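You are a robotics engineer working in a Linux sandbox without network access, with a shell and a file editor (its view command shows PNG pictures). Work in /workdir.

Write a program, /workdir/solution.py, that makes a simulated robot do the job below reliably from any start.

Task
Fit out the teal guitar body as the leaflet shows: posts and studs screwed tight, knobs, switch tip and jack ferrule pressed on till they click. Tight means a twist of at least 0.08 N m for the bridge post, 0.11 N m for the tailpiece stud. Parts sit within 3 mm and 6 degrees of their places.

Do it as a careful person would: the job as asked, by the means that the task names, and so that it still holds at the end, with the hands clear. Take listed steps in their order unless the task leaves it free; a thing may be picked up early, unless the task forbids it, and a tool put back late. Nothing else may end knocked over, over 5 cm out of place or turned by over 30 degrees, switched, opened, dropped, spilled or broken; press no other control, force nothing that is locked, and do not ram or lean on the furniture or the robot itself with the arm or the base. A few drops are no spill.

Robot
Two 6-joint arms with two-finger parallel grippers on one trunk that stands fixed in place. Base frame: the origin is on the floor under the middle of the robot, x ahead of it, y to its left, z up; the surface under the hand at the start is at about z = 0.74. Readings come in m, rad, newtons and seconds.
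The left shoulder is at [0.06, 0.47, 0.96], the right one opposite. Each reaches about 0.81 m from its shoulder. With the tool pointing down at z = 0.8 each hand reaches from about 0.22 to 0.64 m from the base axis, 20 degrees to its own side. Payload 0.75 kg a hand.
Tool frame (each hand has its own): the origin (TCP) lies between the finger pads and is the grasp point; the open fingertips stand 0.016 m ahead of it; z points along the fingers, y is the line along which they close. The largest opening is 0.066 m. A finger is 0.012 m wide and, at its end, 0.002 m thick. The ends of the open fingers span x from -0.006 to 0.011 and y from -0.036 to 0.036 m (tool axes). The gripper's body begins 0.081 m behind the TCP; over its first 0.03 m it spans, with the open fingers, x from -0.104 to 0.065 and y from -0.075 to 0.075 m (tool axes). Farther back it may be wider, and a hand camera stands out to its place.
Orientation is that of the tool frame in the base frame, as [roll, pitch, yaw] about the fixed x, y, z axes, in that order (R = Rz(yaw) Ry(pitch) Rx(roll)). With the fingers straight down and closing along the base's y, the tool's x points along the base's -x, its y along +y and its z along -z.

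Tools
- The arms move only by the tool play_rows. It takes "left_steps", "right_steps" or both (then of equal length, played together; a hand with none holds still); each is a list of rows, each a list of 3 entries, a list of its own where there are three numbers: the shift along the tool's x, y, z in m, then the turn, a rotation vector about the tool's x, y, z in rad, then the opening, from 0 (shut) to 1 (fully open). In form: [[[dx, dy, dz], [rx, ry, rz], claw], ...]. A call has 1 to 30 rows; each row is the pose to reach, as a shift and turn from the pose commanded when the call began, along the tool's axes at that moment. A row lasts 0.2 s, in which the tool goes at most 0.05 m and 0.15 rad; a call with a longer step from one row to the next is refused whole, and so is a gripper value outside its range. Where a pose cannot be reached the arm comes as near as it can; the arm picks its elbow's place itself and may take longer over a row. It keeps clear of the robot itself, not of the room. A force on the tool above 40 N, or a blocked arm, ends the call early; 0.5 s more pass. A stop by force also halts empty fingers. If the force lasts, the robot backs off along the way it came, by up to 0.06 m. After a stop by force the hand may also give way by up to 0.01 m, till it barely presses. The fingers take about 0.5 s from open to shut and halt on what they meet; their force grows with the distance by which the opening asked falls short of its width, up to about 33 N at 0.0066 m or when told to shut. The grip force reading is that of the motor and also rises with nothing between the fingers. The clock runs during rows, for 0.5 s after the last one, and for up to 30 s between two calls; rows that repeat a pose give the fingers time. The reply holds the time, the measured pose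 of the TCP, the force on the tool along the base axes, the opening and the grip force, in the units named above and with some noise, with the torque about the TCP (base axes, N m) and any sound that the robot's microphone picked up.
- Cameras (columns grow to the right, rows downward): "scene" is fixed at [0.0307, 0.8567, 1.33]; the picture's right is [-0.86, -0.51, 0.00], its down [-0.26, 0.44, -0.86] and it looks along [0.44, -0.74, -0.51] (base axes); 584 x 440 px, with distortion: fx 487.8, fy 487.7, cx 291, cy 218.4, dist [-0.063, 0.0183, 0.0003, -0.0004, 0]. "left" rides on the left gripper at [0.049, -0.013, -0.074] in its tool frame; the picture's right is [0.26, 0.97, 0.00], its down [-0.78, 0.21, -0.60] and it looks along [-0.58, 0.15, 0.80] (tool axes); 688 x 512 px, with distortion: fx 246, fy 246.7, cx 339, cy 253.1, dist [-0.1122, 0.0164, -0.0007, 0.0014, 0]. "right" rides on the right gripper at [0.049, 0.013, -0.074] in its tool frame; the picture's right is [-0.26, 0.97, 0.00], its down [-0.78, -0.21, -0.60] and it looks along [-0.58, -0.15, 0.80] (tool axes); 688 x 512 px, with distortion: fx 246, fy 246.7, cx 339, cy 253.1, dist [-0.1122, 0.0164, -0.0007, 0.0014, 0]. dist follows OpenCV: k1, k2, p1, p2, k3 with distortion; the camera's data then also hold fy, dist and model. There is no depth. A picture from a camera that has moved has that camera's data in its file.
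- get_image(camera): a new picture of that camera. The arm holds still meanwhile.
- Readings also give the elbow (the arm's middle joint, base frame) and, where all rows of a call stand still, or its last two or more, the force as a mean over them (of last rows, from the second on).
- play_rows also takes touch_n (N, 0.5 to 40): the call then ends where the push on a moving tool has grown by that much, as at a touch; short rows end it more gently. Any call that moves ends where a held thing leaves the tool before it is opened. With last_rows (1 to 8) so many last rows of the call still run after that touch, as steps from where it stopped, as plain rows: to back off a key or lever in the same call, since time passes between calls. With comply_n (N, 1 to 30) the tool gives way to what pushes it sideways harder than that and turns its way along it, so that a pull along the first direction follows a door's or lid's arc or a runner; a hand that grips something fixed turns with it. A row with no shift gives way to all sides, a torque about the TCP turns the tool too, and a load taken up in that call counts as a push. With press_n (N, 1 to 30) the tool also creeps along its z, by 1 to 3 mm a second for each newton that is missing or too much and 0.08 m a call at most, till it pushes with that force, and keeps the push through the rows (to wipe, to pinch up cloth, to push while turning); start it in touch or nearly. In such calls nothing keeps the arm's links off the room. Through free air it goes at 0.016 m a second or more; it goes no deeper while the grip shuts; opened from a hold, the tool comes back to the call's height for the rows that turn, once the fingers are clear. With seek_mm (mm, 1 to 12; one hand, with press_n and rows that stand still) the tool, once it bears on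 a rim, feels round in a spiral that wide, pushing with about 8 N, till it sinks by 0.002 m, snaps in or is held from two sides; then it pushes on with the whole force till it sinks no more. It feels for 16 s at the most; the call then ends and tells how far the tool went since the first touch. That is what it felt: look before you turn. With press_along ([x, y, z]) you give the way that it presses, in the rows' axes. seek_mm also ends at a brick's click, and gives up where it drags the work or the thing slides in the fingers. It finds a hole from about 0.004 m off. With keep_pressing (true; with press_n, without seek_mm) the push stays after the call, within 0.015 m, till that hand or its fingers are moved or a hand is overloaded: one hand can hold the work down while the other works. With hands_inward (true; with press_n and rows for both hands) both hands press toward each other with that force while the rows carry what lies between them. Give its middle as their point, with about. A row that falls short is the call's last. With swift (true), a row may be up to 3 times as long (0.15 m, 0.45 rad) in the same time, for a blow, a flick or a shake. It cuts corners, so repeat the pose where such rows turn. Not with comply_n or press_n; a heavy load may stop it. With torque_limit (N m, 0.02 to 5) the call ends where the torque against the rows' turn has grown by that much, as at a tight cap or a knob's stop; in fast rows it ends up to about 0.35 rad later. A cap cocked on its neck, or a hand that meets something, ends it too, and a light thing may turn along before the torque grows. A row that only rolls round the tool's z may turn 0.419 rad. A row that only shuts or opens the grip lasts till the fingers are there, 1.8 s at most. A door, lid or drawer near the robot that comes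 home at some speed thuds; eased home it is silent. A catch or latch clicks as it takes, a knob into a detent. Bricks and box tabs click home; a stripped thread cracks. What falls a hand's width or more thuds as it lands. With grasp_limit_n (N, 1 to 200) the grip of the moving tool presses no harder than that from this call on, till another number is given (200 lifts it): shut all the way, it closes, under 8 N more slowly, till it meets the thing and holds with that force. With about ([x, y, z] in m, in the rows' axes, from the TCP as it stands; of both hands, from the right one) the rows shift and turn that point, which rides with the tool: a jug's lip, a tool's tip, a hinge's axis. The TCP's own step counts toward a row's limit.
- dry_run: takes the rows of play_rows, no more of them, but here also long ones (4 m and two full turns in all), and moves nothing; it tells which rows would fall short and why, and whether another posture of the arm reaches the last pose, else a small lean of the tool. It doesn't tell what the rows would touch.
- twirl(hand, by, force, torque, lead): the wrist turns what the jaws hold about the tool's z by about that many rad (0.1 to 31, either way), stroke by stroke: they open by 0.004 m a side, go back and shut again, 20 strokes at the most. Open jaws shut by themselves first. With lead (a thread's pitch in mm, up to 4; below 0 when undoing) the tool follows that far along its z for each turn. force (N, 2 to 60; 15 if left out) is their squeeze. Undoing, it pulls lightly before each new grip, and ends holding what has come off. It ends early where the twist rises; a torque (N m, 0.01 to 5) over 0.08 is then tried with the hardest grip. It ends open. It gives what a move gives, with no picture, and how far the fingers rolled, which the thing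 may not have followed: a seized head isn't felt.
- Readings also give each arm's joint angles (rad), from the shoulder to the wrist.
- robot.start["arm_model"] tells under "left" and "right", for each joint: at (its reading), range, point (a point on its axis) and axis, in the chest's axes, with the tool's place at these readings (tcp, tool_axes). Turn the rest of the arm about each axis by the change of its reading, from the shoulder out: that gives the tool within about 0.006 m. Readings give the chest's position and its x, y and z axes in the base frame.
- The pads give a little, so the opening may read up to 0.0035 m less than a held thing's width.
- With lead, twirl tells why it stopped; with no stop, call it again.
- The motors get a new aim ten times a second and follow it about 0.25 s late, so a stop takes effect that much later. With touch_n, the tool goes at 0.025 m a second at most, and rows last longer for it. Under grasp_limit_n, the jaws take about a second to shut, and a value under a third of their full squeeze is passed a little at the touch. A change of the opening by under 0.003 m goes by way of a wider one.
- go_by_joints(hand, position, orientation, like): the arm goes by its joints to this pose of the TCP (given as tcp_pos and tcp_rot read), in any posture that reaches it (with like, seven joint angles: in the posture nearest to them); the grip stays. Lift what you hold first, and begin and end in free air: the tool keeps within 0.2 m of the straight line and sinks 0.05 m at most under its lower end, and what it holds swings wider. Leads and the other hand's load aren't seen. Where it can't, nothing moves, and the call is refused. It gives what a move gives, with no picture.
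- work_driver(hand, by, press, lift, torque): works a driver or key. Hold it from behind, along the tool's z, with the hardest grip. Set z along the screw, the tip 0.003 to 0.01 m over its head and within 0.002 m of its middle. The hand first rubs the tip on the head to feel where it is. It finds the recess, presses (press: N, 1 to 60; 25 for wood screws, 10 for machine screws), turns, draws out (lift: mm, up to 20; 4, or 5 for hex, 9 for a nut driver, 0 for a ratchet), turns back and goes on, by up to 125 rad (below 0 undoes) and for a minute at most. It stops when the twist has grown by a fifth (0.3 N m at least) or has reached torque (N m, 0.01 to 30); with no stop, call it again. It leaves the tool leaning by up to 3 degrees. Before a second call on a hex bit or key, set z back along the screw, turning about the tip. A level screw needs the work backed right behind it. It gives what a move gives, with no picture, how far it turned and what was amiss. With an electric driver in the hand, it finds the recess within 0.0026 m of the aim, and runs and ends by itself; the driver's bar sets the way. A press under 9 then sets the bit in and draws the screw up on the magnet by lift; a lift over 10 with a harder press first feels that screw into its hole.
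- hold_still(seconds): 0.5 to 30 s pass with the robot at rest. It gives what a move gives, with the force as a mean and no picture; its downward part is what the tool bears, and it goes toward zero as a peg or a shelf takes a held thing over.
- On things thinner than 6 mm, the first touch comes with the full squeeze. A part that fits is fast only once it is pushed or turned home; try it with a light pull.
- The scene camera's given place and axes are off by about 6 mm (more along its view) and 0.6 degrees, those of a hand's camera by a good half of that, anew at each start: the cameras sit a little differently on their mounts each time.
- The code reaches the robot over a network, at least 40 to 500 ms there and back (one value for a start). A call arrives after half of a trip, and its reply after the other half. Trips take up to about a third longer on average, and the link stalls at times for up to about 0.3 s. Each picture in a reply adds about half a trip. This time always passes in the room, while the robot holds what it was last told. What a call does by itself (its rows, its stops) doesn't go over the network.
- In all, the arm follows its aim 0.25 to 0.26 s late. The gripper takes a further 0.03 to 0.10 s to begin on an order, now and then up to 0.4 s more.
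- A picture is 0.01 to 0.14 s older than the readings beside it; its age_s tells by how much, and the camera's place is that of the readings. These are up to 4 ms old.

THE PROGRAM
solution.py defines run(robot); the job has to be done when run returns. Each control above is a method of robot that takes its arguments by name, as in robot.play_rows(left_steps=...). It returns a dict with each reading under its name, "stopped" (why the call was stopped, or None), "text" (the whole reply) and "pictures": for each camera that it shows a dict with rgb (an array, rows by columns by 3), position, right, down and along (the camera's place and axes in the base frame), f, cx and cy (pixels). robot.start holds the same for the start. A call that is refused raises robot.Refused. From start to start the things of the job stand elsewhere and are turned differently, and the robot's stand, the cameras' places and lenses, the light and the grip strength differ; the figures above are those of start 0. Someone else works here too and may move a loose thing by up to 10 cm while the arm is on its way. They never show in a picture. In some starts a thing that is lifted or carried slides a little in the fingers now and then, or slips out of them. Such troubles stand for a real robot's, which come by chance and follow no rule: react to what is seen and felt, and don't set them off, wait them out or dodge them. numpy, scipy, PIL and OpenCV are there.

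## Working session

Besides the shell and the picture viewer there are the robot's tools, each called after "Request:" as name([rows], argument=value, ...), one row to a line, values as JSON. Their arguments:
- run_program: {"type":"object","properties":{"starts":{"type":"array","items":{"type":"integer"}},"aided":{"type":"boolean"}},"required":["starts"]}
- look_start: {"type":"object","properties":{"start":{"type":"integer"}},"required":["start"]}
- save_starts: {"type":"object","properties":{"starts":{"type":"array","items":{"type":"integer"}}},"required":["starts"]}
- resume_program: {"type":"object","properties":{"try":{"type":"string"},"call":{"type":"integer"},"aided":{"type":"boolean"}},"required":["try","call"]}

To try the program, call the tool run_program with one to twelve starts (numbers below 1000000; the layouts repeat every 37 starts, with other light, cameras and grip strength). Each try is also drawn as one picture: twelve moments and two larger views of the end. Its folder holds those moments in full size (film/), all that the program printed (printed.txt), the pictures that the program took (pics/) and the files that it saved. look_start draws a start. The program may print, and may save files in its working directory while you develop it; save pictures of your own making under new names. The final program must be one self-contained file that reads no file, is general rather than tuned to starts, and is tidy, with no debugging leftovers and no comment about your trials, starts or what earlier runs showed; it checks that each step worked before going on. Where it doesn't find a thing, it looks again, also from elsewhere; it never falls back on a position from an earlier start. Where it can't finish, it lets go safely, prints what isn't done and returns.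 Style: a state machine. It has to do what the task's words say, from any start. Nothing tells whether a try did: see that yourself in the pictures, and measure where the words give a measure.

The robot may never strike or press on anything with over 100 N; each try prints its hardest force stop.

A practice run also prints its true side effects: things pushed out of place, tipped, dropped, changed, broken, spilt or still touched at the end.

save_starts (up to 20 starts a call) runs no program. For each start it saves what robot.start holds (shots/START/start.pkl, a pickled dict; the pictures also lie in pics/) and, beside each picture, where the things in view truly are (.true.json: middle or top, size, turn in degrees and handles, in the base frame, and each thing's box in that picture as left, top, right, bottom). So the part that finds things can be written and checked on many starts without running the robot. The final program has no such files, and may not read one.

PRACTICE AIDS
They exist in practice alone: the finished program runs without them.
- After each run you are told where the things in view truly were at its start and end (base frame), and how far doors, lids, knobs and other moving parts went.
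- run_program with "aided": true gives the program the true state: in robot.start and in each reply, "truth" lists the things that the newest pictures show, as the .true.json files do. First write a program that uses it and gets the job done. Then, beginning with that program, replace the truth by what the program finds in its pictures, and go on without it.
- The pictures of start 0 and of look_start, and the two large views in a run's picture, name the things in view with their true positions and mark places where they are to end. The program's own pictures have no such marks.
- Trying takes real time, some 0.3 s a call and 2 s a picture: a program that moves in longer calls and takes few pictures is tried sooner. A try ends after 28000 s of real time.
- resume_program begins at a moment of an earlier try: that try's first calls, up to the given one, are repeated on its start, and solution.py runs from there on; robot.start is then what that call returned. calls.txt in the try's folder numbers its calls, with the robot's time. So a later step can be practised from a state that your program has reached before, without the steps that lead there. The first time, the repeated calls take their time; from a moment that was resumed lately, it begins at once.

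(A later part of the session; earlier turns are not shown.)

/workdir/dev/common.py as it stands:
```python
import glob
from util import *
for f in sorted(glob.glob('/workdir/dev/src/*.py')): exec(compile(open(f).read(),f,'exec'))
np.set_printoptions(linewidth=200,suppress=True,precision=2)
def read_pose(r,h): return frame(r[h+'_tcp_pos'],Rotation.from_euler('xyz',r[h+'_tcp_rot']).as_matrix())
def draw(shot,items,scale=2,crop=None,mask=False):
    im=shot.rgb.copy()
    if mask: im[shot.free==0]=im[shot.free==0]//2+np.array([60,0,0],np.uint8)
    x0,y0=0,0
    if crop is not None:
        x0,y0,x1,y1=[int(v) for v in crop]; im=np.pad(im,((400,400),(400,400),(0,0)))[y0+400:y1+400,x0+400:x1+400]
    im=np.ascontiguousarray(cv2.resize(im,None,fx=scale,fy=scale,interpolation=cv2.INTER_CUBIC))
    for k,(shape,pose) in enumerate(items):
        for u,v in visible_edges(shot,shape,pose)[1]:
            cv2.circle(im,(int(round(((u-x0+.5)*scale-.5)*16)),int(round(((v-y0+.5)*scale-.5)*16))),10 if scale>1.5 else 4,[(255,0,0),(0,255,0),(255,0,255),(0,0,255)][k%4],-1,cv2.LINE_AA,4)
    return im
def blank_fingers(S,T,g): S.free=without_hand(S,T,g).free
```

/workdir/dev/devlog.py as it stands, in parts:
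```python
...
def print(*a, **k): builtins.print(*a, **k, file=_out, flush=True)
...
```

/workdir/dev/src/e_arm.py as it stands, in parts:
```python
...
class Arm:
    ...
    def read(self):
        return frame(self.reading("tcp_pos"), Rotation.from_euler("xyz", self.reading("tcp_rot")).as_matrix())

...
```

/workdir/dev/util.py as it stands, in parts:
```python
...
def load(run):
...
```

```bash
cd /workdir/dev && python3 s.py 025_start51; grep -n "" ../runs/025_start51/out.txt | sed -n '/REACH_SCREW/,$p' | cut -c1-200 | head -120
```

```text
== 025_start51
survey -knob -tip body [456.8 -24.1 785. -90.2]
0 #46 R12> I V80,81,
1 #63 R0> I V79,79,
0 #79 R {SLIP#95} V48,(cal6.4)81,82, R V81,81, R V82,82, R V79,79, R! 25.9 T!0.08 T V83,84, | The bridge post is in its place but could not be made fast. W | calls 278 pics 32 sim 514 wall 639 cpu 82 mem 289 left [0, 1, 2, 3, 4, 5, 6, 7, 8, 9, 10, 11, 12, 13, 14, 15, 16, 17]
69: REACH_SCREW #79 t165
70:    travel#80 [ 0.7 -2.  -3.7] gap 28.4
71:   cal#81 [-0.2 -0.2 -0.4]
72: RUN_DOWN #81 t171
73:    sink[3.] [-0.6  1.9  4.6  0.3] F [2 4 2]
74:    sink[-2.] [ 0.   0.8 -0.   0. ] F [2 3 2]
75:    sink[-5.3] [ 0.3  0.9 -3.8  0. ] F [1 2 2]
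76:    sink[-5.3] [-0.6 -0.5 -7.9 -0. ] F [5 4 2]
77:    sink[-5.3] [-0.7 -2.7 -7.2  0.1] F [-11 -10   1]
78:    sink[-5.3] [-0.6 -1.9 -7.5 -0.2] F [-10 -10   0]
79:    sink[-5.3] [ 0.7 -0.2 -6.2 -0.3] F [-11 -11   1]
80:    settled#91 True
81:    sink[-6. -3.] [ 2.2  1.2 -7.2  0.2] F [4 3 0]
82:    roll#93 5.40 True [ 2.8 -1.  -7.1] tip [ 0.7 -0.2 -1.3] lvl -6.0 gap 18.8 lag 4.8 T 0.02 Fz 0 yaw -122 tilt 0 foot 777
83:    roll#94 -5.40 True [ 0.6  0.6 -7.3] tip [ 0.6  0.6 -0.3] lvl -7.1 gap 27.8 lag -7.4 T 0.06 Fz 0 yaw -122 tilt 0 foot 777
84: RUN_DOWN #94 t201
85:   !#95 play_rows: stopped in row 10 (right hand): the held thing left the tool;M
86:    roll#96 5.40 False [ 6.6 -2.5 -7. ] tip [ 4.6 -6.6 -0.7] lvl -7.1 gap 0.0 lag 0.0 T -0.02 Fz -1 yaw -144 tilt 0 foot 777
87: VERIFY #98 t208
88:   fit#100 0.48 [-0.9  6.1  0.6  0.1  0.   0.7]
89:   cal#100 [-4.7 -6.4  0. ]
90:   fit#100 0.81 [ 0.1 -0.  -0.8  0.3  0.   0. ]
91:   fit#100 0.82 [ 0.8  0.9 -1.7  1.6 -0.7 -0. ]
92: REACH_SCREW #100 t209
93:    travel#101 [-1.8 -0.4 -0.8] gap 27.5
94:   cal#102 [-0.3 -0.1 -0.3]
95: RUN_DOWN #102 t214
96:    sink[1.9] [ 1.  -0.2  3.2 -0. ] F [-4 -4  2]
97:    sink[-3.1] [ 0.5 -0.5 -1.7 -0. ] F [-1  0  2]
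98:    sink[-6.4] [ 0.6 -0.3 -5.6 -0. ] F [ 0 -1  3]
99:    sink[-6.4] [-0.5  1.2 -5.8  0.1] F [2 2 2]
100:    sink[-6.4] [-0.9 -0.5 -8.3  0.1] F [-6 -6  1]
101:    sink[-6.4] [-1.3 -1.5 -9.4  0.1] F [-12 -12   1]
102:    sink[-6.4] [-0.6  0.4 -8.4 -0.1] F [-10 -11   1]
103:    sink[-6.4] [ 1.2  0.8 -3.  -0.1] F [-2 -2  2]
104:    sink[-6.4] [ 1.3  0.7 -5.2 -0. ] F [4 3 2]
105:    settled#114 True
106:    sink[-7.1 -3. ] [ 0.5 -0.3 -4.6 -0.1] F [-12 -11   0]
107:    roll#116 1.25 True [ 0.5  3.8 -4.4] tip [1.1 0.3 2.2] lvl -7.1 gap 18.6 lag 5.9 T 0.00 Fz 4 yaw 152 tilt 0 foot 777
108:    roll#117 -1.24 True [-0.4  0.  -6.3] tip [-0.3 -0.   1. ] lvl -7.3 gap 27.5 lag -3.7 T -0.01 Fz 0 yaw 152 tilt 0 foot 777
109: RUN_DOWN #117 t238
110:    roll#118 1.25 True [ 0.1  3.7 -6.3] tip [0.7 0.2 0.6] lvl -7.3 gap 18.6 lag 7.7 T 0.02 Fz 0 yaw 85 tilt 0 foot 776
111:    roll#119 -1.24 True [-0.6 -0.7 -9.7] tip [-0.5 -0.7 -2.1] lvl -7.6 gap 27.8 lag -4.1 T -0.01 Fz -1 yaw 85 tilt 0 foot 777
112: RUN_DOWN #119 t243
113:    sink[-6.9] [-2.8 -1.6 -9.2  0. ] F [-11 -12   2]
114:    sink[-6.9] [ 1.5  1.7 -4.8  0.1] F [-4 -4  3]
115:    sink[-6.9] [ 0.1 -0.3 -8.6  0.1] F [-1 -2  1]
116:    sink[-3.6] [-1.3 -1.1 -6.3 -0.1] F [-10  -9   0]
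117:    sink[-6.9] [-0.9 -0.9 -7.8 -0.1] F [-10 -12   2]
118:    settled#127 True
119:    sink[-7.6 -3. ] [ 1.9  1.7 -6.  -0.2] F [0 0 0]
120:    roll#129 1.25 True [ 2.3  4.3 -6.2] tip [2.7 0.8 0.9] lvl -7.6 gap 18.6 lag 5.2 T 0.01 Fz 0 yaw 26 tilt 0 foot 776
121:    roll#130 -1.24 True [ 3.6  2.  -5.7] tip [3.5 1.8 2.1] lvl -7.8 gap 27.8 lag -8.8 T 0.00 Fz 0 yaw 26 tilt 0 foot 776
122: RUN_DOWN #130 t263
123:    sink[-7.1] [ 2.3  1.3 -7.7 -0.2] F [5 5 2]
124:    sink[-7.1] [-0.6 -1.4 -8.7  0.2] F [-7 -6  0]
125:    sink[-3.8] [ 0.3  0.7 -2.7  0.2] F [2 2 2]
126:    sink[-7.1] [-0.4  0.2 -5.2 -0.2] F [-6 -5  1]
127:    sink[-7.1] [-0.5  0.2 -5.4 -0.2] F [-2 -2  1]
128:    sink[-7.1] [-0.4 -0.  -6.2  0.1] F [-5 -5  2]
129:    settled#137 True
130:    sink[-7.8 -3. ] [ 1.3  1.6 -4.9  0.1] F [-11 -11   0]
131:    roll#139 1.25 True [ 2.8  4.5 -4.7] tip [3.3 1.  2.6] lvl -7.8 gap 18.6 lag 7.4 T 0.02 Fz 4 yaw -29 tilt 0 foot 776
132:    roll#140 -1.25 True [ 2.2  1.4 -5.1] tip [2.1 1.3 2.9] lvl -8.1 gap 27.8 lag -0.6 T 0.00 Fz 0 yaw -29 tilt 0 foot 776
133: RUN_DOWN #140 t278
134:    sink[-7.4] [  1.4  -0.2 -10.3  -0.1] F [0 0 2]
135:    sink[-7.4] [-0.   0.1 -5.9  0.3] F [-6 -6  2]
136:    sink[-7.4] [ 0.1  0.3 -6.   0.3] F [-4 -5  2]
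137:    sink[-7.4] [-0.   0.2 -7.2 -0.1] F [-8 -9  0]
138:    settled#145 True
139:    sink[-8.1 -3. ] [ 0.5  0.  -6.2 -0.1] F [-10 -10   0]
140:    roll#147 1.25 True [ 1.4  4.1 -7. ] tip [2.  0.5 0.6] lvl -8.1 gap 18.8 lag 8.9 T 0.02 Fz 1 yaw -93 tilt 0 foot 776
141:    roll#148 -1.24 True [ 1.3  0.7 -4.6] tip [1.3 0.6 3.7] lvl -8.3 gap 27.8 lag -3.7 T -0.01 Fz 0 yaw -94 tilt 0 foot 776
142: RUN_DOWN #148 t290
143:    sink[-7.6] [  0.2  -0.5 -10.4  -0.5] F [4 4 3]
144:    sink[-7.6] [-0.1  0.4 -5.3  0.2] F [-3 -3  2]
145:    sink[-7.6] [ 0.8  1.3 -5.3  0.2] F [1 1 2]
146:    sink[-7.6] [-0.2  0.5 -7.5  0.1] F [-5 -5  1]
147:    settled#153 True
148:    sink[-8.3 -3. ] [ 0.5 -0.8 -5.9 -0.3] F [-12 -12   0]
149:    roll#155 1.25 True [ 0.2  3.7 -7.1] tip [0.8 0.2 0.8] lvl -8.3 gap 18.6 lag 4.0 T 0.03 Fz 0 yaw -154 tilt 0 foot 776
150:    roll#156 -1.25 True [ 0.7  1.6 -7.9] tip [0.7 1.5 0.6] lvl -8.6 gap 27.8 lag -2.9 T -0.04 Fz 0 yaw -154 tilt 0 foot 776
151: RUN_DOWN #156 t303
152:    sink[-7.9] [ -1.   -0.5 -10.5  -0.4] F [-3 -5  2]
153:    sink[-7.9] [-0.5  0.1 -7.6  0.1] F [-6 -6  1]
154:    settled#159 True
155:    sink[-8.6 -3. ] [-0.6 -0.3 -8.1  0.1] F [-3 -3  1]
156:    roll#161 1.25 True [-0.1  3.8 -8.4] tip [ 0.5  0.4 -0.3] lvl -8.6 gap 18.8 lag 10.5 T 0.08 Fz 1 yaw 145 tilt 0 foot 775
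157:    roll#162 -1.24 True [ 1.2  1.4 -5.9] tip [1.1 1.3 2.9] lvl -8.8 gap 27.8 lag -4.0 T 0.06 Fz 0 yaw 145 tilt 0 foot 775
158: RUN_DOWN #162 t313
159:    sink[-8.1] [ 1.5  0.8 -6.1 -0.2] F [1 1 1]
160:    sink[-8.1] [ 0.3 -0.  -8.7  0.3] F [3 3 3]
161:    settled#164 True
162:    sink[-8.8 -3. ] [-1.1 -1.2 -9.2  0. ] F [-3 -3  2]
163:    roll#166 1.25 True [-0.4  3.7 -8.7] tip [ 0.2  0.2 -0.3] lvl -8.8 gap 18.8 lag 9.6 T 0.03 Fz 4 yaw 85 tilt 0 foot 775
164:    roll#167 -1.24 True [-1.4 -0.2 -9.9] tip [-1.3 -0.2 -0.8] lvl -9.1 gap 27.8 lag -3.2 T 0.02 Fz 0 yaw 85 tilt 0 foot 775
165: RUN_DOWN #167 t321
166:    roll#168 1.25 True [-1.3  3.4 -9. ] tip [-0.7 -0.1 -0.4] lvl -9.1 gap 18.8 lag 11.0 T 0.06 Fz 0 yaw 24 tilt 0 foot 775
167:    roll#169 -1.24 True [-1.4  0.1 -8.7] tip [-1.3  0.1  0.6] lvl -9.3 gap 27.8 lag -0.9 T 0.00 Fz 0 yaw 24 tilt 0 foot 775
168: RUN_DOWN #169 t326
169:    roll#170 1.25 True [-0.5  3.5 -8.2] tip [0.1 0.1 0.7] lvl -9.3 gap 18.6 lag 10.6 T 0.01 Fz 4 yaw -36 tilt 0 foot 775
170:    roll#171 -1.24 True [-0.4  0.5 -8.7] tip [-0.4  0.4  0.9] lvl -9.5 gap 27.8 lag -5.6 T 0.03 Fz 0 yaw -36 tilt 0 foot 775
171: RUN_DOWN #171 t330
172:    roll#172 1.25 True [ 0.   3.9 -9.3] tip [ 0.6  0.3 -0.2] lvl -9.5 gap 18.8 lag 9.3 T 0.04 Fz 0 yaw -97 tilt 0 foot 775
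173:    roll#175 -1.24 True [-0.4 -0.8 -2.6] tip [-0.3 -0.9  7.2] lvl -9.8 gap 27.8 lag -6.1 T 0.03 Fz -3 yaw -97 tilt 0 foot 775
174: RUN_DOWN #175 t338
175:    sink[-5.8] [ 0.4 -0.3 -3.7 -0.5] F [-1 -1  3]
176:    sink[-9.1] [ -1.4  -1.9 -10.6  -0. ] F [-8 -8  2]
177:    sink[-9.1] [-1.2  0.3 -9.9  0.5] F [-8 -9  1]
178:    sink[-9.1] [ -0.9  -0.2 -10.3   0.1] F [-12 -12   1]
179:    settled#180 True
180:    sink[-9.8 -3. ] [ 0.8  1.1 -9.5 -0.1] F [ -9 -10  -1]
181:    roll#182 1.25 True [ 2.1  4.2 -8.6] tip [2.6 0.7 0.7] lvl -9.8 gap 19.1 lag 6.7 T 0.02 Fz 0 yaw -163 tilt 0 foot 774
182:    roll#183 -1.24 True [ 2.7  1.6 -9.9] tip [2.6 1.4 0.2] lvl -10.0 gap 28.1 lag -3.7 T 0.02 Fz 0 yaw -163 tilt 0 foot 774
183: RUN_DOWN #183 t352
184:    sink[-9.3] [  1.7   1.3 -10.1  -0.5] F [-6 -6  0]
185:    sink[-9.3] [  0.7   0.5 -10.4  -0.1] F [ 0 -2  0]
186:    settled#185 True
187:    sink[-10.  -3.] [ 0.1 -0.6 -7.4  0.2] F [-11 -11   0]
188:    roll#187 1.25 True [ 1.6  4.4 -2.9] tip [2.1 0.9 6.7] lvl -10.0 gap 4.1 lag 6.1 T 0.00 Fz 4 yaw 153 tilt 0 foot 774
```

```bash
cd /workdir/dev && cat off.py; cat > t16.py <<'E'
import sys,pickle,numpy as np
np.set_printoptions(linewidth=220,suppress=True,precision=1)
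run,a,b=sys.argv[1],int(sys.argv[2]),int(sys.argv[3])
L=pickle.load(open(f'/workdir/runs/{run}/log.pkl','rb'))
for l in L:
    if a<=l['n']<=b:
        k=l['args']; r=l['reply']
        for h in('left','right'):
            if h+'_steps' in k:
                rows=k[h+'_steps']; print(l['n'],h,len(rows),np.array(rows[-1][0])*1e3,np.array(rows[-1][1])*1e3,'t%.1f'%r['time'],np.round(r[h+'_joint angles'],3).tolist(),np.array(r[h+'_tcp_pos'])*1e3)
        if l['name']!='play_rows': print(l['n'],l['name'])
E
python3 t16.py 025_start41 103 121; python3 t16.py 025_start51 79 97
```

```text
# offline helpers: job_at(run, call), shots(run, calls)
import io, zlib, time
from v import *
import common
class Up(pickle.Unpickler):
    def persistent_load(s, p): return {'k': lambda v: KINDS[v], 's': lambda v: LEAFLET[v], 'r': lambda v: None, 'n': lambda v: None, 'c': lambda v: getattr(common, v)}[p[0]](p[1])
def job_at(run, call):
    S = pickle.load(open(glob.glob('/workdir/runs/' + run)[0] + '/snaps.pkl', 'rb')); n = max(k for k in S if k <= call)
    return Up(io.BytesIO(zlib.decompress(S[n][1]))).load()
_c = {}
def shots(run, a, b):
    if run not in _c: _c.clear(); _c[run] = shots_of(run)
    L, out = _c[run]
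    return [shot_at(out, n) for n in sorted(out) if a < n <= b and out[n][2]]
def truths(run, a, b, name):
    L, out = _c[run]; name = {'amber knob': 'volume knob', 'black knob': 'tone knob', 'bridge': 'guitar bridge', 'silver pickup': 'neck pickup', 'black pickup': 'bridge pickup', 'pickguard': 'white pickguard'}.get(name, name); T = {}
    for l in L:
        if a < l['n'] <= b:
            for t in l['reply'].get('truth') or []:
                if t['name'] == name: T[tuple(np.round(t['centre'], 2))] = t
    return list(T.values())
103 right 2 [ -8.5   1.2 -28. ] [-3.3  7.1 -1. ] t218.9 [0.974, 1.051, 0.0, 0.513, 0.04, 1.234, -0.063] [423.3  78.  871.8]
104 go_by_joints
105 left 24 [-229.4 -254.   124.5] [   -3.6    47.5 -2208.9] t227.5 [0.735, 0.986, 0.0, 0.717, 0.012, 1.375, 2.695] [498.3  70.4 836.9]
106 get_image
107 left 4 [-0.3  0.2 14.9] [0.6 2.5 0.9] t229.8 [0.735, 1.004, 0.0, 0.735, 0.012, 1.339, 2.695] [498.7  69.8 822.2]
108 left 2 [-1.4  0.9  6.6] [-3.9 -5.5  0.1] t231.2 [0.735, 1.021, 0.0, 0.735, 0.012, 1.34, 2.695] [496.4  72.  810.7]
109 left 1 [ 1.  -0.2  1.8] [1.2 5.8 1.2] t232.2 [0.735, 1.023, 0.0, 0.738, 0.014, 1.328, 2.695] [497.4  70.8 809.1]
110 left 5 [  5.1  -2.9 -25.6] [13.3 24.  -2.9] t234.0 [0.735, 1.019, 0.0, 0.726, 0.014, 1.351, 2.695] [496.7  71.5 814.6]
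111 left 7 [-5.5  3.3 24.7] [-14.  -23.6   4.2] t236.3 [0.735, 1.021, 0.0, 0.744, 0.014, 1.323, 2.695] [497.5  70.9 808.3]
112 left 5 [  4.9  -3.2 -24.1] [14.  25.5 -3.2] t238.1 [0.735, 1.019, 0.0, 0.721, 0.014, 1.354, 2.695] [497.2  71.  816.6]
113 left 6 [-5.   3.6 19.5] [-15.1 -25.1   3.8] t240.1 [0.735, 1.021, 0.0, 0.737, 0.016, 1.332, 2.693] [497.3  70.7 811.2]
114 left 1 [-0.1  0.   2. ] [-0.   0.3 -0.1] t241.2 [0.735, 1.021, 0.0, 0.744, 0.016, 1.325, 2.693] [496.9  70.9 808.5]
115 left 5 [  4.4  -2.8 -21.8] [13.1 22.8 -2.7] t243.0 [0.735, 1.018, 0.0, 0.724, 0.016, 1.353, 2.693] [497.1  70.8 816.6]
116 left 5 [-4.3  2.8 17.4] [-12.3 -21.5   2.6] t244.8 [0.735, 1.019, 0.0, 0.738, 0.017, 1.335, 2.693] [496.4  70.7 811.2]
117 left 1 [ 0.2 -0.5  2. ] [2.9 1.4 1.3] t245.8 [0.735, 1.019, 0.0, 0.74, 0.017, 1.333, 2.693] [496.3  70.8 811.2]
118 left 2 [ 2.2 -1.4 -3.5] [ 7.2 10.7  1.4] t247.1 [0.735, 1.018, 0.0, 0.733, 0.012, 1.333, 2.69] [498.1  70.3 813.7]
119 left 15 [0. 0. 0.] [   0.    0. 5400.] t251.9 [0.735, 1.019, 0.0, 0.733, 0.01, 1.326, -2.7] [499.2  69.7 813.2]
120 left 1 [0. 0. 0.] [0. 0. 0.] t253.2 [0.737, 1.019, 0.0, 0.735, 0.01, 1.326, -2.714] [499.   69.5 813.1]
121 left 5 [  5.1   2.2 -41.5] [-8.1 17.9  3.3] t255.0 [0.735, 0.995, 0.0, 0.693, 0.01, 1.4, -2.714] [497.9  70.7 839. ]
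79 get_image
80 right 24 [-28.8 -63.   23.2] [  214.    -23.6 -2478.3] t171.4 [0.806, 1.009, 0.0, 0.684, 0.003, 1.218, -2.704] [495.  -15.7 838.4]
81 get_image
82 right 4 [-2.9  1.4 14.6] [-1.6 -0.2  0.5] t173.4 [0.806, 1.028, 0.0, 0.705, 0.003, 1.18, -2.704] [495.2 -15.7 821.4]
83 right 2 [-1.2  1.8  5.6] [-6.2 -0.3  2. ] t174.6 [0.806, 1.035, 0.0, 0.707, -0.003, 1.175, -2.697] [495.8 -16.6 816.7]
84 right 2 [-1.1  0.8  4.1] [-2.3 -1.  -0.2] t175.7 [0.806, 1.04, 0.0, 0.709, -0.003, 1.166, -2.697] [496.  -16.5 812.9]
85 right 1 [-0.5  0.5  0.6] [-2.3 -1.9 -0.1] t176.7 [0.806, 1.042, 0.0, 0.719, -0.003, 1.159, -2.697] [495.2 -17.8 808.8]
86 right 6 [  9.2  -6.3 -27.1] [19.  32.4 -2.7] t178.6 [0.805, 1.035, 0.0, 0.712, -0.003, 1.182, -2.697] [494.3 -19.3 814.1]
87 right 7 [-9.3  6.5 25.5] [-18.1 -30.    2.5] t180.7 [0.803, 1.042, 0.0, 0.714, -0.005, 1.173, -2.7] [495.3 -19.7 809.5]
88 right 6 [  8.1  -4.3 -26.8] [11.6 22.8 -4.8] t182.6 [0.803, 1.038, 0.0, 0.698, -0.005, 1.203, -2.7] [494.2 -21.1 815.4]
89 right 7 [-7.6  3.1 25.9] [ -4.5 -17.7   7. ] t184.7 [0.803, 1.04, 0.0, 0.719, -0.002, 1.164, -2.695] [495.3 -19.1 809.2]
90 right 5 [  7.3  -3.6 -25.7] [10.2 21.3 -0.4] t186.4 [0.803, 1.033, 0.0, 0.714, -0.002, 1.187, -2.695] [493.7 -20.7 813.8]
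91 right 7 [-6.8  2.8 24.7] [ -5.4 -17.3  -1.9] t188.5 [0.803, 1.044, 0.0, 0.707, 0.0, 1.166, -2.695] [496.6 -17.6 810.5]
92 right 2 [ 2.5 -1.7 -4.6] [ 6.4  8.4 -2.7] t189.6 [0.803, 1.047, 0.0, 0.707, 0.0, 1.157, -2.702] [497.8 -16.3 809.6]
93 right 15 [0. 0. 0.] [   0.    0. 5400.] t196.7 [0.803, 1.044, 0.0, 0.712, 0.003, 1.162, 2.695] [496.3 -17.7 809.4]
94 right 15 [0. 0. 0.] [   -0.     -0.  -5396.3] t200.7 [0.803, 1.045, 0.0, 0.71, 0.003, 1.159, -2.691] [496.5 -16.9 809.4]
95 right 15 [0. 0. 0.] [   0.    0. 5400.] t203.7 [0.791, 1.047, 0.0, 0.707, -0.002, 1.176, -0.208] [500.7 -24.5 808.4]
96 go_by_joints
97 right 1 [0. 0. 0.] [0. 0. 0.] t206.0 [0.791, 1.047, 0.0, 0.707, -0.007, 1.178, -0.208] [500.9 -25.3 808.7]
```

```bash
cd /workdir/dev && cat > t17.py <<'E'
import sys,pickle,glob,re,numpy as np
for run in sorted(glob.glob('/workdir/runs/'+sys.argv[1])):
    try: L={l['n']:l for l in pickle.load(open(run+'/log.pkl','rb'))}
    except Exception: continue
    txt=open(run+'/out.txt').read()
    for blk in txt.split('\nSTEP ')[1:]:
        if 'REACH_SCREW' not in blk: continue
        rolls=[int(n) for n,a in re.findall(r'roll#(\d+) ([-\d.]+)',blk) if float(a)>0]
        if not rolls: continue
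        l=next(L[n] for n in rolls+[rolls[0]-1] if L[n]['name']=='play_rows'); h='left' if 'left_steps' in l['args'] else 'right'
        q=np.median([L[n]['reply'][h+'_joint angles'] for n in rolls],0)
        S=[(float(a.split()[0]),float(b.split()[2])) for a,b in re.findall(r'sink\[([^\]]*)\] \[([^\]]*)\]',blk) if len(a.split())==1]
        S2=[(float(a.split()[0]),float(b.split()[2])) for a,b in re.findall(r'sink\[([^\]]*)\] \[([^\]]*)\]',blk) if len(a.split())==2]
        e=np.diff(S,axis=1).ravel(); e2=np.diff(S2,axis=1).ravel() if S2 else np.zeros(1)
        lean=np.degrees(np.pi-q[1]-q[3]-q[5])
        gaps=[float(g) for a,g in re.findall(r'roll#\d+ ([-\d.]+) .*? gap ([\d.]+)',blk) if float(a)>0]
        print(run[-11:],blk[:2],h[0],'sh %.2f el %.3f lean %2.0f strokes %2d miss %d sinks %3d rms %.1f  final: n %d mean %.1f max %.1f'%(q[1],q[3],lean,len(rolls),sum(g<12 for g in gaps),len(e),np.sqrt((e**2).mean()),len(e2),e2.mean(),e2.max()))
E
python3 t17.py '02[1235]*' | sort -k7,7n | head -90
```

```text
023_start14 3  l sh 1.05 el 0.673 lean 12 strokes 30 miss 2 sinks  64 rms 1.7  final: n 20 mean 1.4 max 4.3
023_start16 3  l sh 1.05 el 0.676 lean 12 strokes 18 miss 2 sinks  67 rms 1.5  final: n 16 mean 1.8 max 4.5
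023_start16 0  r sh 1.07 el 0.682 lean 12 strokes 27 miss 1 sinks  66 rms 1.7  final: n 18 mean 1.5 max 5.6
022_start14 3  l sh 1.04 el 0.688 lean 13 strokes 53 miss 1 sinks 159 rms 2.0  final: n 43 mean 1.4 max 5.5
025_start53 0  r sh 1.06 el 0.688 lean 12 strokes 26 miss 0 sinks  52 rms 1.1  final: n 18 mean 1.4 max 3.7
025_start53 3  l sh 1.04 el 0.688 lean 13 strokes 12 miss 0 sinks  38 rms 1.1  final: n 11 mean 1.0 max 2.8
023_start18 0  l sh 1.06 el 0.689 lean  2 strokes  9 miss 0 sinks  20 rms 1.5  final: n 6 mean 1.3 max 2.7
025_start55 0  l sh 1.06 el 0.698 lean  1 strokes  9 miss 0 sinks  23 rms 1.4  final: n 6 mean 1.0 max 2.1
025_start51 0  r sh 1.05 el 0.704 lean 15 strokes 24 miss 5 sinks  79 rms 1.6  final: n 18 mean 1.6 max 5.4
023_start14 0  r sh 1.05 el 0.707 lean 13 strokes 15 miss 1 sinks  29 rms 1.4  final: n 11 mean 1.4 max 4.2
/022_start8 0  l sh 1.05 el 0.709 lean 10 strokes 23 miss 0 sinks  39 rms 1.1  final: n 12 mean 1.1 max 3.1
022_start14 0  r sh 1.05 el 0.709 lean 13 strokes 11 miss 1 sinks  38 rms 1.6  final: n 10 mean 1.5 max 3.9
/021_start7 0  l sh 1.04 el 0.712 lean  1 strokes  9 miss 0 sinks  27 rms 1.8  final: n 7 mean 1.1 max 2.9
025_start40 3  l sh 1.02 el 0.714 lean  4 strokes 11 miss 0 sinks  35 rms 2.5  final: n 10 mean 1.2 max 2.8
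025_start38 0  l sh 1.04 el 0.716 lean  2 strokes  8 miss 1 sinks  25 rms 1.9  final: n 7 mean 1.7 max 6.8
023_start19 3  l sh 1.02 el 0.717 lean  2 strokes 11 miss 0 sinks  15 rms 1.6  final: n 6 mean 0.4 max 1.9
/022_start8 3  l sh 1.02 el 0.718 lean  2 strokes 12 miss 0 sinks  28 rms 2.2  final: n 10 mean 0.5 max 2.3
021_start10 0  l sh 1.04 el 0.718 lean  1 strokes  8 miss 0 sinks  18 rms 1.9  final: n 5 mean 0.5 max 1.5
022_start13 0  l sh 1.04 el 0.721 lean  3 strokes 11 miss 0 sinks  27 rms 1.9  final: n 7 mean 0.5 max 2.6
022_start10 0  l sh 1.04 el 0.723 lean  1 strokes  9 miss 0 sinks  22 rms 1.4  final: n 8 mean 1.1 max 3.0
025_start41 0  l sh 1.03 el 0.724 lean  4 strokes  9 miss 5 sinks  41 rms 2.5  final: n 9 mean 1.9 max 4.9
/022_start6 0  l sh 1.04 el 0.726 lean  2 strokes  9 miss 1 sinks  24 rms 2.1  final: n 7 mean 0.7 max 1.8
025_start54 0  l sh 1.04 el 0.728 lean  1 strokes  9 miss 0 sinks  17 rms 1.9  final: n 5 mean -0.2 max 0.6
025_start56 3  l sh 1.01 el 0.728 lean  4 strokes 12 miss 1 sinks  31 rms 1.8  final: n 7 mean 1.4 max 2.9
023_start17 0  l sh 1.03 el 0.730 lean  1 strokes  9 miss 0 sinks  17 rms 1.5  final: n 7 mean 0.8 max 2.6
023_start19 0  l sh 1.04 el 0.730 lean 10 strokes 24 miss 1 sinks  60 rms 1.4  final: n 18 mean 1.1 max 4.2
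025_start56 0  l sh 1.04 el 0.731 lean 10 strokes 21 miss 0 sinks  63 rms 1.2  final: n 18 mean 1.0 max 2.6
025_start40 0  l sh 1.03 el 0.732 lean 11 strokes 14 miss 3 sinks  46 rms 1.8  final: n 12 mean 0.9 max 4.4
/021_start0 0  l sh 1.04 el 0.735 lean  1 strokes  8 miss 0 sinks  17 rms 2.0  final: n 6 mean 0.8 max 2.7
025_start53 1  r sh 1.03 el 0.745 lean -1 strokes  9 miss 0 sinks  19 rms 1.8  final: n 6 mean 0.3 max 2.1
023_start16 1  r sh 1.03 el 0.747 lean -1 strokes  9 miss 0 sinks  24 rms 1.6  final: n 7 mean 0.9 max 3.4
023_start21 0  l sh 1.03 el 0.747 lean  2 strokes  9 miss 0 sinks  20 rms 1.3  final: n 5 mean 0.5 max 2.6
/022_start8 1  l sh 1.00 el 0.786 lean -2 strokes  8 miss 0 sinks  23 rms 1.8  final: n 6 mean 0.5 max 1.2
022_start14 1  r sh 0.99 el 0.812 lean  2 strokes  9 miss 0 sinks  15 rms 1.5  final: n 5 mean 0.3 max 1.3
023_start19 1  l sh 0.99 el 0.812 lean -2 strokes  9 miss 0 sinks  13 rms 1.5  final: n 6 mean 0.6 max 1.2
025_start56 1  l sh 0.99 el 0.815 lean -2 strokes  9 miss 0 sinks  11 rms 2.0  final: n 4 mean -0.1 max 2.0
023_start14 1  r sh 0.99 el 0.819 lean  2 strokes  9 miss 0 sinks  20 rms 1.6  final: n 5 mean 1.2 max 1.5
023_start16 4  l sh 0.96 el 0.833 lean  1 strokes 13 miss 0 sinks  23 rms 1.2  final: n 7 mean -0.2 max 1.6
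022_start14 4  l sh 0.96 el 0.845 lean  2 strokes 12 miss 0 sinks  14 rms 2.1  final: n 4 mean 0.8 max 1.8
023_start14 4  l sh 0.96 el 0.846 lean  2 strokes 11 miss 0 sinks  34 rms 1.9  final: n 6 mean 0.8 max 1.8
025_start53 4  l sh 0.95 el 0.846 lean  2 strokes 11 miss 0 sinks  18 rms 1.2  final: n 8 mean 0.4 max 3.0
023_start18 3  l sh 0.95 el 0.852 lean -1 strokes 11 miss 0 sinks  15 rms 1.4  final: n 8 mean 1.5 max 3.2
022_start14 4  l sh 0.94 el 0.860 lean  2 strokes  1 miss 1 sinks  38 rms 4.5  final: n 1 mean 0.8 max 0.8
025_start40 1  l sh 0.95 el 0.878 lean  2 strokes 10 miss 0 sinks  19 rms 1.5  final: n 7 mean 0.6 max 1.8
025_start55 3  l sh 0.93 el 0.892 lean -1 strokes 11 miss 0 sinks  22 rms 1.6  final: n 5 mean 0.5 max 1.6
023_start17 3  l sh 0.93 el 0.897 lean -2 strokes 11 miss 0 sinks  10 rms 1.6  final: n 3 mean 0.7 max 1.5
025_start54 3  l sh 0.93 el 0.902 lean -2 strokes 11 miss 0 sinks  12 rms 1.6  final: n 4 mean 0.3 max 1.1
022_start10 3  l sh 0.93 el 0.905 lean -2 strokes 10 miss 0 sinks  18 rms 1.3  final: n 6 mean 0.8 max 1.8
/022_start6 3  l sh 0.92 el 0.918 lean -1 strokes 12 miss 1 sinks  17 rms 1.3  final: n 6 mean 0.2 max 1.3
/021_start0 3  l sh 0.91 el 0.932 lean -2 strokes 10 miss 0 sinks  12 rms 1.2  final: n 6 mean 0.3 max 1.1
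/021_start5 0  l sh 0.92 el 0.962 lean -2 strokes  8 miss 0 sinks  15 rms 2.0  final: n 3 mean 0.7 max 1.7
/021_start7 3  l sh 0.89 el 0.970 lean  0 strokes 11 miss 0 sinks   8 rms 1.6  final: n 5 mean -0.2 max 0.9
022_start13 3  l sh 0.89 el 0.978 lean  2 strokes 12 miss 0 sinks  15 rms 1.5  final: n 6 mean 0.4 max 1.1
025_start38 3  l sh 0.88 el 0.991 lean  2 strokes 11 miss 0 sinks  15 rms 1.5  final: n 7 mean 0.4 max 3.1
/021_start9 0  l sh 0.90 el 0.997 lean -2 strokes  8 miss 0 sinks  10 rms 1.6  final: n 3 mean -0.4 max 0.2
021_start11 0  l sh 0.90 el 0.997 lean  1 strokes  8 miss 0 sinks  15 rms 1.4  final: n 5 mean 1.4 max 2.1
025_start46 0  l sh 0.90 el 0.998 lean -2 strokes  9 miss 0 sinks  11 rms 1.9  final: n 3 mean 0.8 max 1.4
025_start48 0  l sh 0.90 el 1.002 lean  1 strokes  9 miss 0 sinks  15 rms 1.3  final: n 4 mean 0.8 max 1.1
023_start21 3  l sh 0.87 el 1.018 lean -0 strokes 11 miss 0 sinks   7 rms 1.7  final: n 3 mean 0.8 max 1.2
023_start18 1  l sh 0.86 el 1.091 lean -2 strokes  9 miss 0 sinks   7 rms 1.3  final: n 3 mean 0.1 max 0.3
025_start56 4  l sh 0.82 el 1.096 lean -2 strokes 11 miss 0 sinks  10 rms 1.4  final: n 4 mean 0.2 max 0.8
025_start55 1  l sh 0.84 el 1.114 lean -2 strokes  9 miss 0 sinks  16 rms 1.8  final: n 4 mean 0.4 max 0.7
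023_start17 1  l sh 0.84 el 1.121 lean -2 strokes  9 miss 0 sinks  10 rms 1.5  final: n 4 mean 0.1 max 0.8
022_start10 1  l sh 0.84 el 1.122 lean -2 strokes  8 miss 0 sinks   8 rms 1.5  final: n 2 mean 1.0 max 1.2
025_start54 1  l sh 0.84 el 1.122 lean -2 strokes  9 miss 0 sinks  14 rms 1.8  final: n 4 mean 0.8 max 1.2
021_start10 1  l sh 0.84 el 1.123 lean -2 strokes  8 miss 0 sinks   8 rms 1.3  final: n 3 mean 0.4 max 0.8
/022_start8 4  l sh 0.81 el 1.127 lean -3 strokes 10 miss 0 sinks  12 rms 1.6  final: n 4 mean 0.1 max 0.7
023_start21 1  l sh 0.83 el 1.129 lean -0 strokes  9 miss 0 sinks  12 rms 1.4  final: n 5 mean -0.5 max 0.7
/022_start6 1  l sh 0.83 el 1.133 lean -1 strokes  9 miss 0 sinks  12 rms 1.3  final: n 3 mean -0.3 max 0.6
/021_start0 1  l sh 0.83 el 1.136 lean -1 strokes  8 miss 0 sinks  19 rms 1.1  final: n 5 mean 0.2 max 1.1
023_start19 4  l sh 0.80 el 1.138 lean -2 strokes 11 miss 0 sinks  15 rms 1.5  final: n 5 mean 0.9 max 1.8
/021_start5 3  l sh 0.79 el 1.157 lean -2 strokes 10 miss 0 sinks  23 rms 1.6  final: n 5 mean 0.1 max 0.7
/021_start7 1  l sh 0.81 el 1.165 lean  1 strokes  8 miss 0 sinks   5 rms 1.7  final: n 2 mean 0.0 max 0.5
022_start13 1  l sh 0.81 el 1.169 lean  2 strokes 11 miss 0 sinks   9 rms 1.0  final: n 4 mean -0.0 max 0.8
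025_start40 4  l sh 0.78 el 1.183 lean  2 strokes 11 miss 0 sinks  22 rms 1.4  final: n 7 mean 0.1 max 0.9
025_start48 3  l sh 0.78 el 1.183 lean  1 strokes 11 miss 0 sinks  16 rms 1.1  final: n 6 mean 0.7 max 1.8
021_start11 3  l sh 0.78 el 1.185 lean  0 strokes 12 miss 0 sinks  21 rms 2.0  final: n 5 mean 0.3 max 1.2
025_start38 1  l sh 0.80 el 1.185 lean  2 strokes  9 miss 0 sinks  22 rms 1.5  final: n 6 mean 0.2 max 1.7
/021_start9 3  l sh 0.76 el 1.220 lean -2 strokes 11 miss 0 sinks  21 rms 1.7  final: n 5 mean 0.2 max 1.0
025_start46 3  l sh 0.76 el 1.227 lean -2 strokes 11 miss 0 sinks  12 rms 1.2  final: n 3 mean -0.1 max 0.5
/022_start2 0  l sh 0.77 el 1.251 lean  2 strokes 11 miss 0 sinks  15 rms 1.2  final: n 5 mean -0.1 max 0.8
022_start15 0  l sh 0.76 el 1.260 lean  2 strokes 11 miss 0 sinks  13 rms 1.3  final: n 4 mean 0.3 max 0.8
023_start52 0  l sh 0.76 el 1.264 lean  2 strokes  9 miss 0 sinks   5 rms 1.7  final: n 2 mean 0.1 max 0.8
023_start22 0  l sh 0.76 el 1.286 lean  1 strokes  9 miss 0 sinks  11 rms 1.4  final: n 3 mean 0.5 max 1.5
023_start20 0  l sh 0.74 el 1.297 lean  1 strokes  9 miss 0 sinks  18 rms 1.6  final: n 6 mean 0.0 max 0.7
/022_start6 4  l sh 0.71 el 1.318 lean -1 strokes 11 miss 0 sinks   9 rms 0.9  final: n 4 mean 0.3 max 0.9
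023_start18 4  l sh 0.71 el 1.330 lean -2 strokes 11 miss 0 sinks  11 rms 1.2  final: n 5 mean 0.1 max 0.8
/021_start9 1  l sh 0.72 el 1.350 lean -2 strokes  8 miss 0 sinks  10 rms 1.1  final: n 4 mean 0.2 max 0.8
025_start55 4  l sh 0.70 el 1.353 lean -2 strokes 11 miss 0 sinks  12 rms 1.1  final: n 3 mean -0.4 max -0.1
025_start46 1  l sh 0.72 el 1.354 lean -2 strokes  9 miss 0 sinks  12 rms 1.2  final: n 4 mean 0.1 max 0.8
```

```bash
cd /workdir/dev && python3 s.py 025_start53; awk '/^STEP 3 /{n++} n==2' ../runs/025_start53/out.txt | sed '/^STEP 4/q' | grep -v "^    sink\[[-0-9.]*\] " | cut -c1-200 | head -120
```

```text
== 025_start53
survey body [462.6 -19.7 785. -89.7]
0 #46 R16>> I V74,76,
1 #64 R4>f D R4> I V75,78,
0 #99 R! 29.6 T!0.20 T0.59 V75,81,
1 #248 R! 25.7 T!0.10 T!0.14 V79,79,
2 #309 R24> I> I V74,74,
3 #340 R28>> I V62,84,
4 #361 R12> I V86,87,
3 #380 R! 5.4 T0.59! 7.0 T0.59! 15.0 T0.58 V78,77,
4 #479 R! 39.0 T!0.17 T!0.03 V87,88,
5 #544 R8> I V75,76,
6 #564 R4>> I V72,72,
7 #584 R4> I V68,69,
8 #603 R0> I V83,83,
9 #627 R0> I V82,81,
10 #644 L28> I V70,70,
11 #663 L0> Ip* V89,91,
12 #682 L0f D R0>> I V91,91,
13 #720 L0(f36) S#724 SC:e9/0.75t92 L48(c12.7)t3(cal3.8)f D R4(cal1.7)> I*p V53,57,
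14 #797 L0> I*p V83,83,
15 #817 L4> I*p V83,83,
16 #834 L4> I*p V95,95,
17 #855 L36> I*p V91,92, W | calls 874 pics 99 sim 1671 wall 1737 cpu 171 mem 289 left []
STEP 3 tailpiece stud #380 t737
 REACH_SCREW #380 t737
    travel#383 [-2.8 -0.6 -2.8] gap 24.6
   cal#384 [ 0.3  0.2 -0.3]
 RUN_DOWN #384 t747
    settled#392 True
    sink[-10.4  -3. ] [ 0.2  0.8 -8.2 -0.2] F [-10  11   0]
    roll#394 3.63 True [  4.8 -10.2  -5.8] tip [-0.1 -1.9  2.9] lvl -10.4 gap 15.7 lag 7.1 T 0.02 Fz 3 yaw -146 tilt 7 foot 780
    roll#395 -3.62 True [  1.    0.5 -11.9] tip [ 0.9  0.5 -0.8] lvl -11.2 gap 25.0 lag -7.1 T -0.03 Fz -1 yaw -146 tilt 0 foot 780
 RUN_DOWN #395 t767
    settled#396 True
    sink[-11.2  -3. ] [  0.3   0.9 -11.3   0.1] F [-5  6  0]
    roll#398 1.70 True [  9.2  -0.1 -10.1] tip [ 6.5 -2.1  1. ] lvl -11.2 gap 17.3 lag 10.9 T 0.03 Fz 0 yaw 113 tilt 0 foot 780
    roll#399 -1.69 True [  1.9   0.5 -11.7] tip [ 1.9  0.5 -0.2] lvl -11.5 gap 25.3 lag -1.5 T -0.01 Fz 4 yaw 113 tilt 0 foot 780
 RUN_DOWN #399 t781
    settled#403 True
    sink[-11.5  -3. ] [ -2.5  -0.6 -10.9  -0.1] F [ 1 -1  0]
   !#405 play_rows: stopped in row 4 (left hand): the torque grew by the amount asked;M
    roll#406 1.70 False [ -1.1   0.7 -11.6] tip [-0.6  0.6 -0.1] lvl -11.5 gap 16.3 lag 8.5 T -0.02 Fz 0 yaw 107 tilt 0 foot 780
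    roll#409 -0.11 True [-2.3 -0.8 -4.9] tip [-1.7 -0.5  6.6] lvl -11.5 gap 25.3 lag -4.6 T -0.06 Fz -2 yaw 107 tilt 0 foot 780
 TIGHTEN #409 t794
    settled#412 True
    sink[-11.5  -3. ] [  0.6  -0.7 -11.1  -0. ] F [ 6 -5  1]
    roll#414 0.60 True [  1.8   0.1 -10.8] tip [ 1.5 -0.8  0.8] lvl -11.5 gap 16.6 lag 11.7 T 0.02 Fz 4 yaw 70 tilt 0 foot 780
    roll#417 -0.59 True [ 1.4 -1.  -1.3] tip [ 1.3 -0.7 10.3] lvl -11.6 gap 24.6 lag -4.7 T -0.02 Fz -3 yaw 70 tilt 0 foot 780
 RUN_DOWN #417 t813
    settled#420 True
    sink[-11.6  -3. ] [  0.2   0.  -11.8   0. ] F [-2  3  1]
   !#422 play_rows: stopped in row 13 (left hand): the torque grew by the amount asked;M
    roll#423 1.70 False [  3.6   0.9 -11.2] tip [ 2.7 -0.7  0.5] lvl -11.6 gap 17.3 lag -2.5 T -0.01 Fz 4 yaw 7 tilt 0 foot 780
    roll#426 -1.00 True [ 0.8 -0.9 -4.7] tip [ 0.8 -0.6  7. ] lvl -11.8 gap 25.3 lag -5.2 T 0.00 Fz -3 yaw 7 tilt 0 foot 780
 TIGHTEN #426 t830
    settled#428 True
    sink[-11.8  -3. ] [ 1.8 -1.  -9.   0.1] F [ 0 -1  0]
    roll#430 0.60 True [ 1.9 -0.8 -9.2] tip [ 1.5 -1.7  2.7] lvl -11.8 gap 16.6 lag 12.5 T 0.02 Fz 3 yaw -28 tilt 0 foot 780
    roll#431 -0.59 True [  0.4  -1.3 -10.3] tip [ 0.4 -1.2  1.5] lvl -11.8 gap 24.6 lag -2.6 T 0.03 Fz 0 yaw -28 tilt 0 foot 780
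 RUN_DOWN #431 t844
    roll#432 1.70 True [  6.3  -0.6 -10.2] tip [ 3.8 -2.5  1.5] lvl -11.8 gap 17.0 lag 1.8 T 0.03 Fz 5 yaw -129 tilt 0 foot 779
    roll#435 -1.69 True [ 1.1 -1.  -3.1] tip [ 1.  -0.9  8.7] lvl -11.8 gap 25.0 lag -10.0 T 0.00 Fz -2 yaw -129 tilt 0 foot 779
 RUN_DOWN #435 t858
    settled#438 True
    sink[-11.8  -3. ] [  0.9  -1.6 -11.5  -0. ] F [ 1 -2  0]
    roll#440 1.70 True [  5.9  -0.7 -12. ] tip [ 3.4 -2.8 -0.2] lvl -11.8 gap 17.0 lag 2.4 T 0.04 Fz 2 yaw 122 tilt 0 foot 779
    roll#443 -1.69 True [ 0.6 -1.7 -6.9] tip [ 0.6 -1.7  4.9] lvl -11.8 gap 25.0 lag -7.7 T -0.03 Fz -2 yaw 122 tilt 0 foot 779
 RUN_DOWN #443 t877
    settled#445 True
    sink[-11.8  -3. ] [ 1.4 -1.7 -9.4  0.1] F [-2  1  1]
    roll#447 1.70 True [ 5.6 -0.8 -9.8] tip [ 3.  -2.9  2. ] lvl -11.8 gap 17.0 lag -2.0 T 0.08 Fz 3 yaw 21 tilt 0 foot 779
    roll#448 -1.70 True [ 3.4 -1.  -7.9] tip [ 3.1 -0.9  3.9] lvl -11.8 gap 25.0 lag -4.1 T 0.03 Fz 0 yaw 28 tilt 0 foot 779
 RUN_DOWN #448 t891
    settled#450 True
    sink[-11.8  -3. ] [ -0.3  -0.6 -10.3  -0.3] F [-4  4  1]
    roll#452 1.70 True [ 6.6 -0.2 -9.9] tip [ 4.  -2.2  1.9] lvl -11.8 gap 17.0 lag 3.9 T -0.01 Fz 0 yaw -68 tilt 0 foot 778
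    roll#453 -1.69 True [  2.1   1.4 -10.7] tip [2.1 1.4 1.1] lvl -11.8 gap 25.0 lag -1.9 T -0.03 Fz 0 yaw -68 tilt 0 foot 778
 RUN_DOWN #453 t904
    settled#460 True
    sink[-11.8  -3. ] [  1.3  -1.8 -11.5  -0. ] F [ 7 -8  3]
   !#462 play_rows: stopped in row 10 (left hand): the torque grew by the amount asked;M
    roll#463 1.70 False [  1.9  -0.6 -11.7] tip [ 1.5 -1.7  0.2] lvl -11.8 gap 17.3 lag -3.8 T 0.02 Fz 0 yaw -108 tilt 0 foot 778
    roll#466 -0.67 True [ 1.8 -2.2  0.7] tip [ 1.6 -2.  12.5] lvl -11.8 gap 25.3 lag -4.8 T -0.02 Fz -1 yaw -108 tilt 0 foot 778
 TIGHTEN #466 t923
    settled#470 True
    sink[-11.8  -3. ] [ -0.6   1.1 -11.5  -0.1] F [-8  9  0]
    roll#472 0.60 True [  2.3   2.  -11.1] tip [2.  0.8 0.8] lvl -11.8 gap 16.6 lag 14.4 T 0.08 Fz 3 yaw -145 tilt 0 foot 778
    roll#475 -0.58 True [ 1.9  1.1 -2.3] tip [1.8 1.1 9.5] lvl -11.8 gap 24.6 lag -3.9 T -0.02 Fz -2 yaw -145 tilt 0 foot 778
 VERIFY #477 t946
   cal#479 [ 0.6 -1.4 -0.1]
   fit#479 0.78 [-0.4  1.1  1.6 -0.  -0.   0. ]
   fit#479 0.77 [-1.2 -2.1  5.4 -4.6  2.  -7.7]
STEP 4 tailpiece stud #479 t947
```

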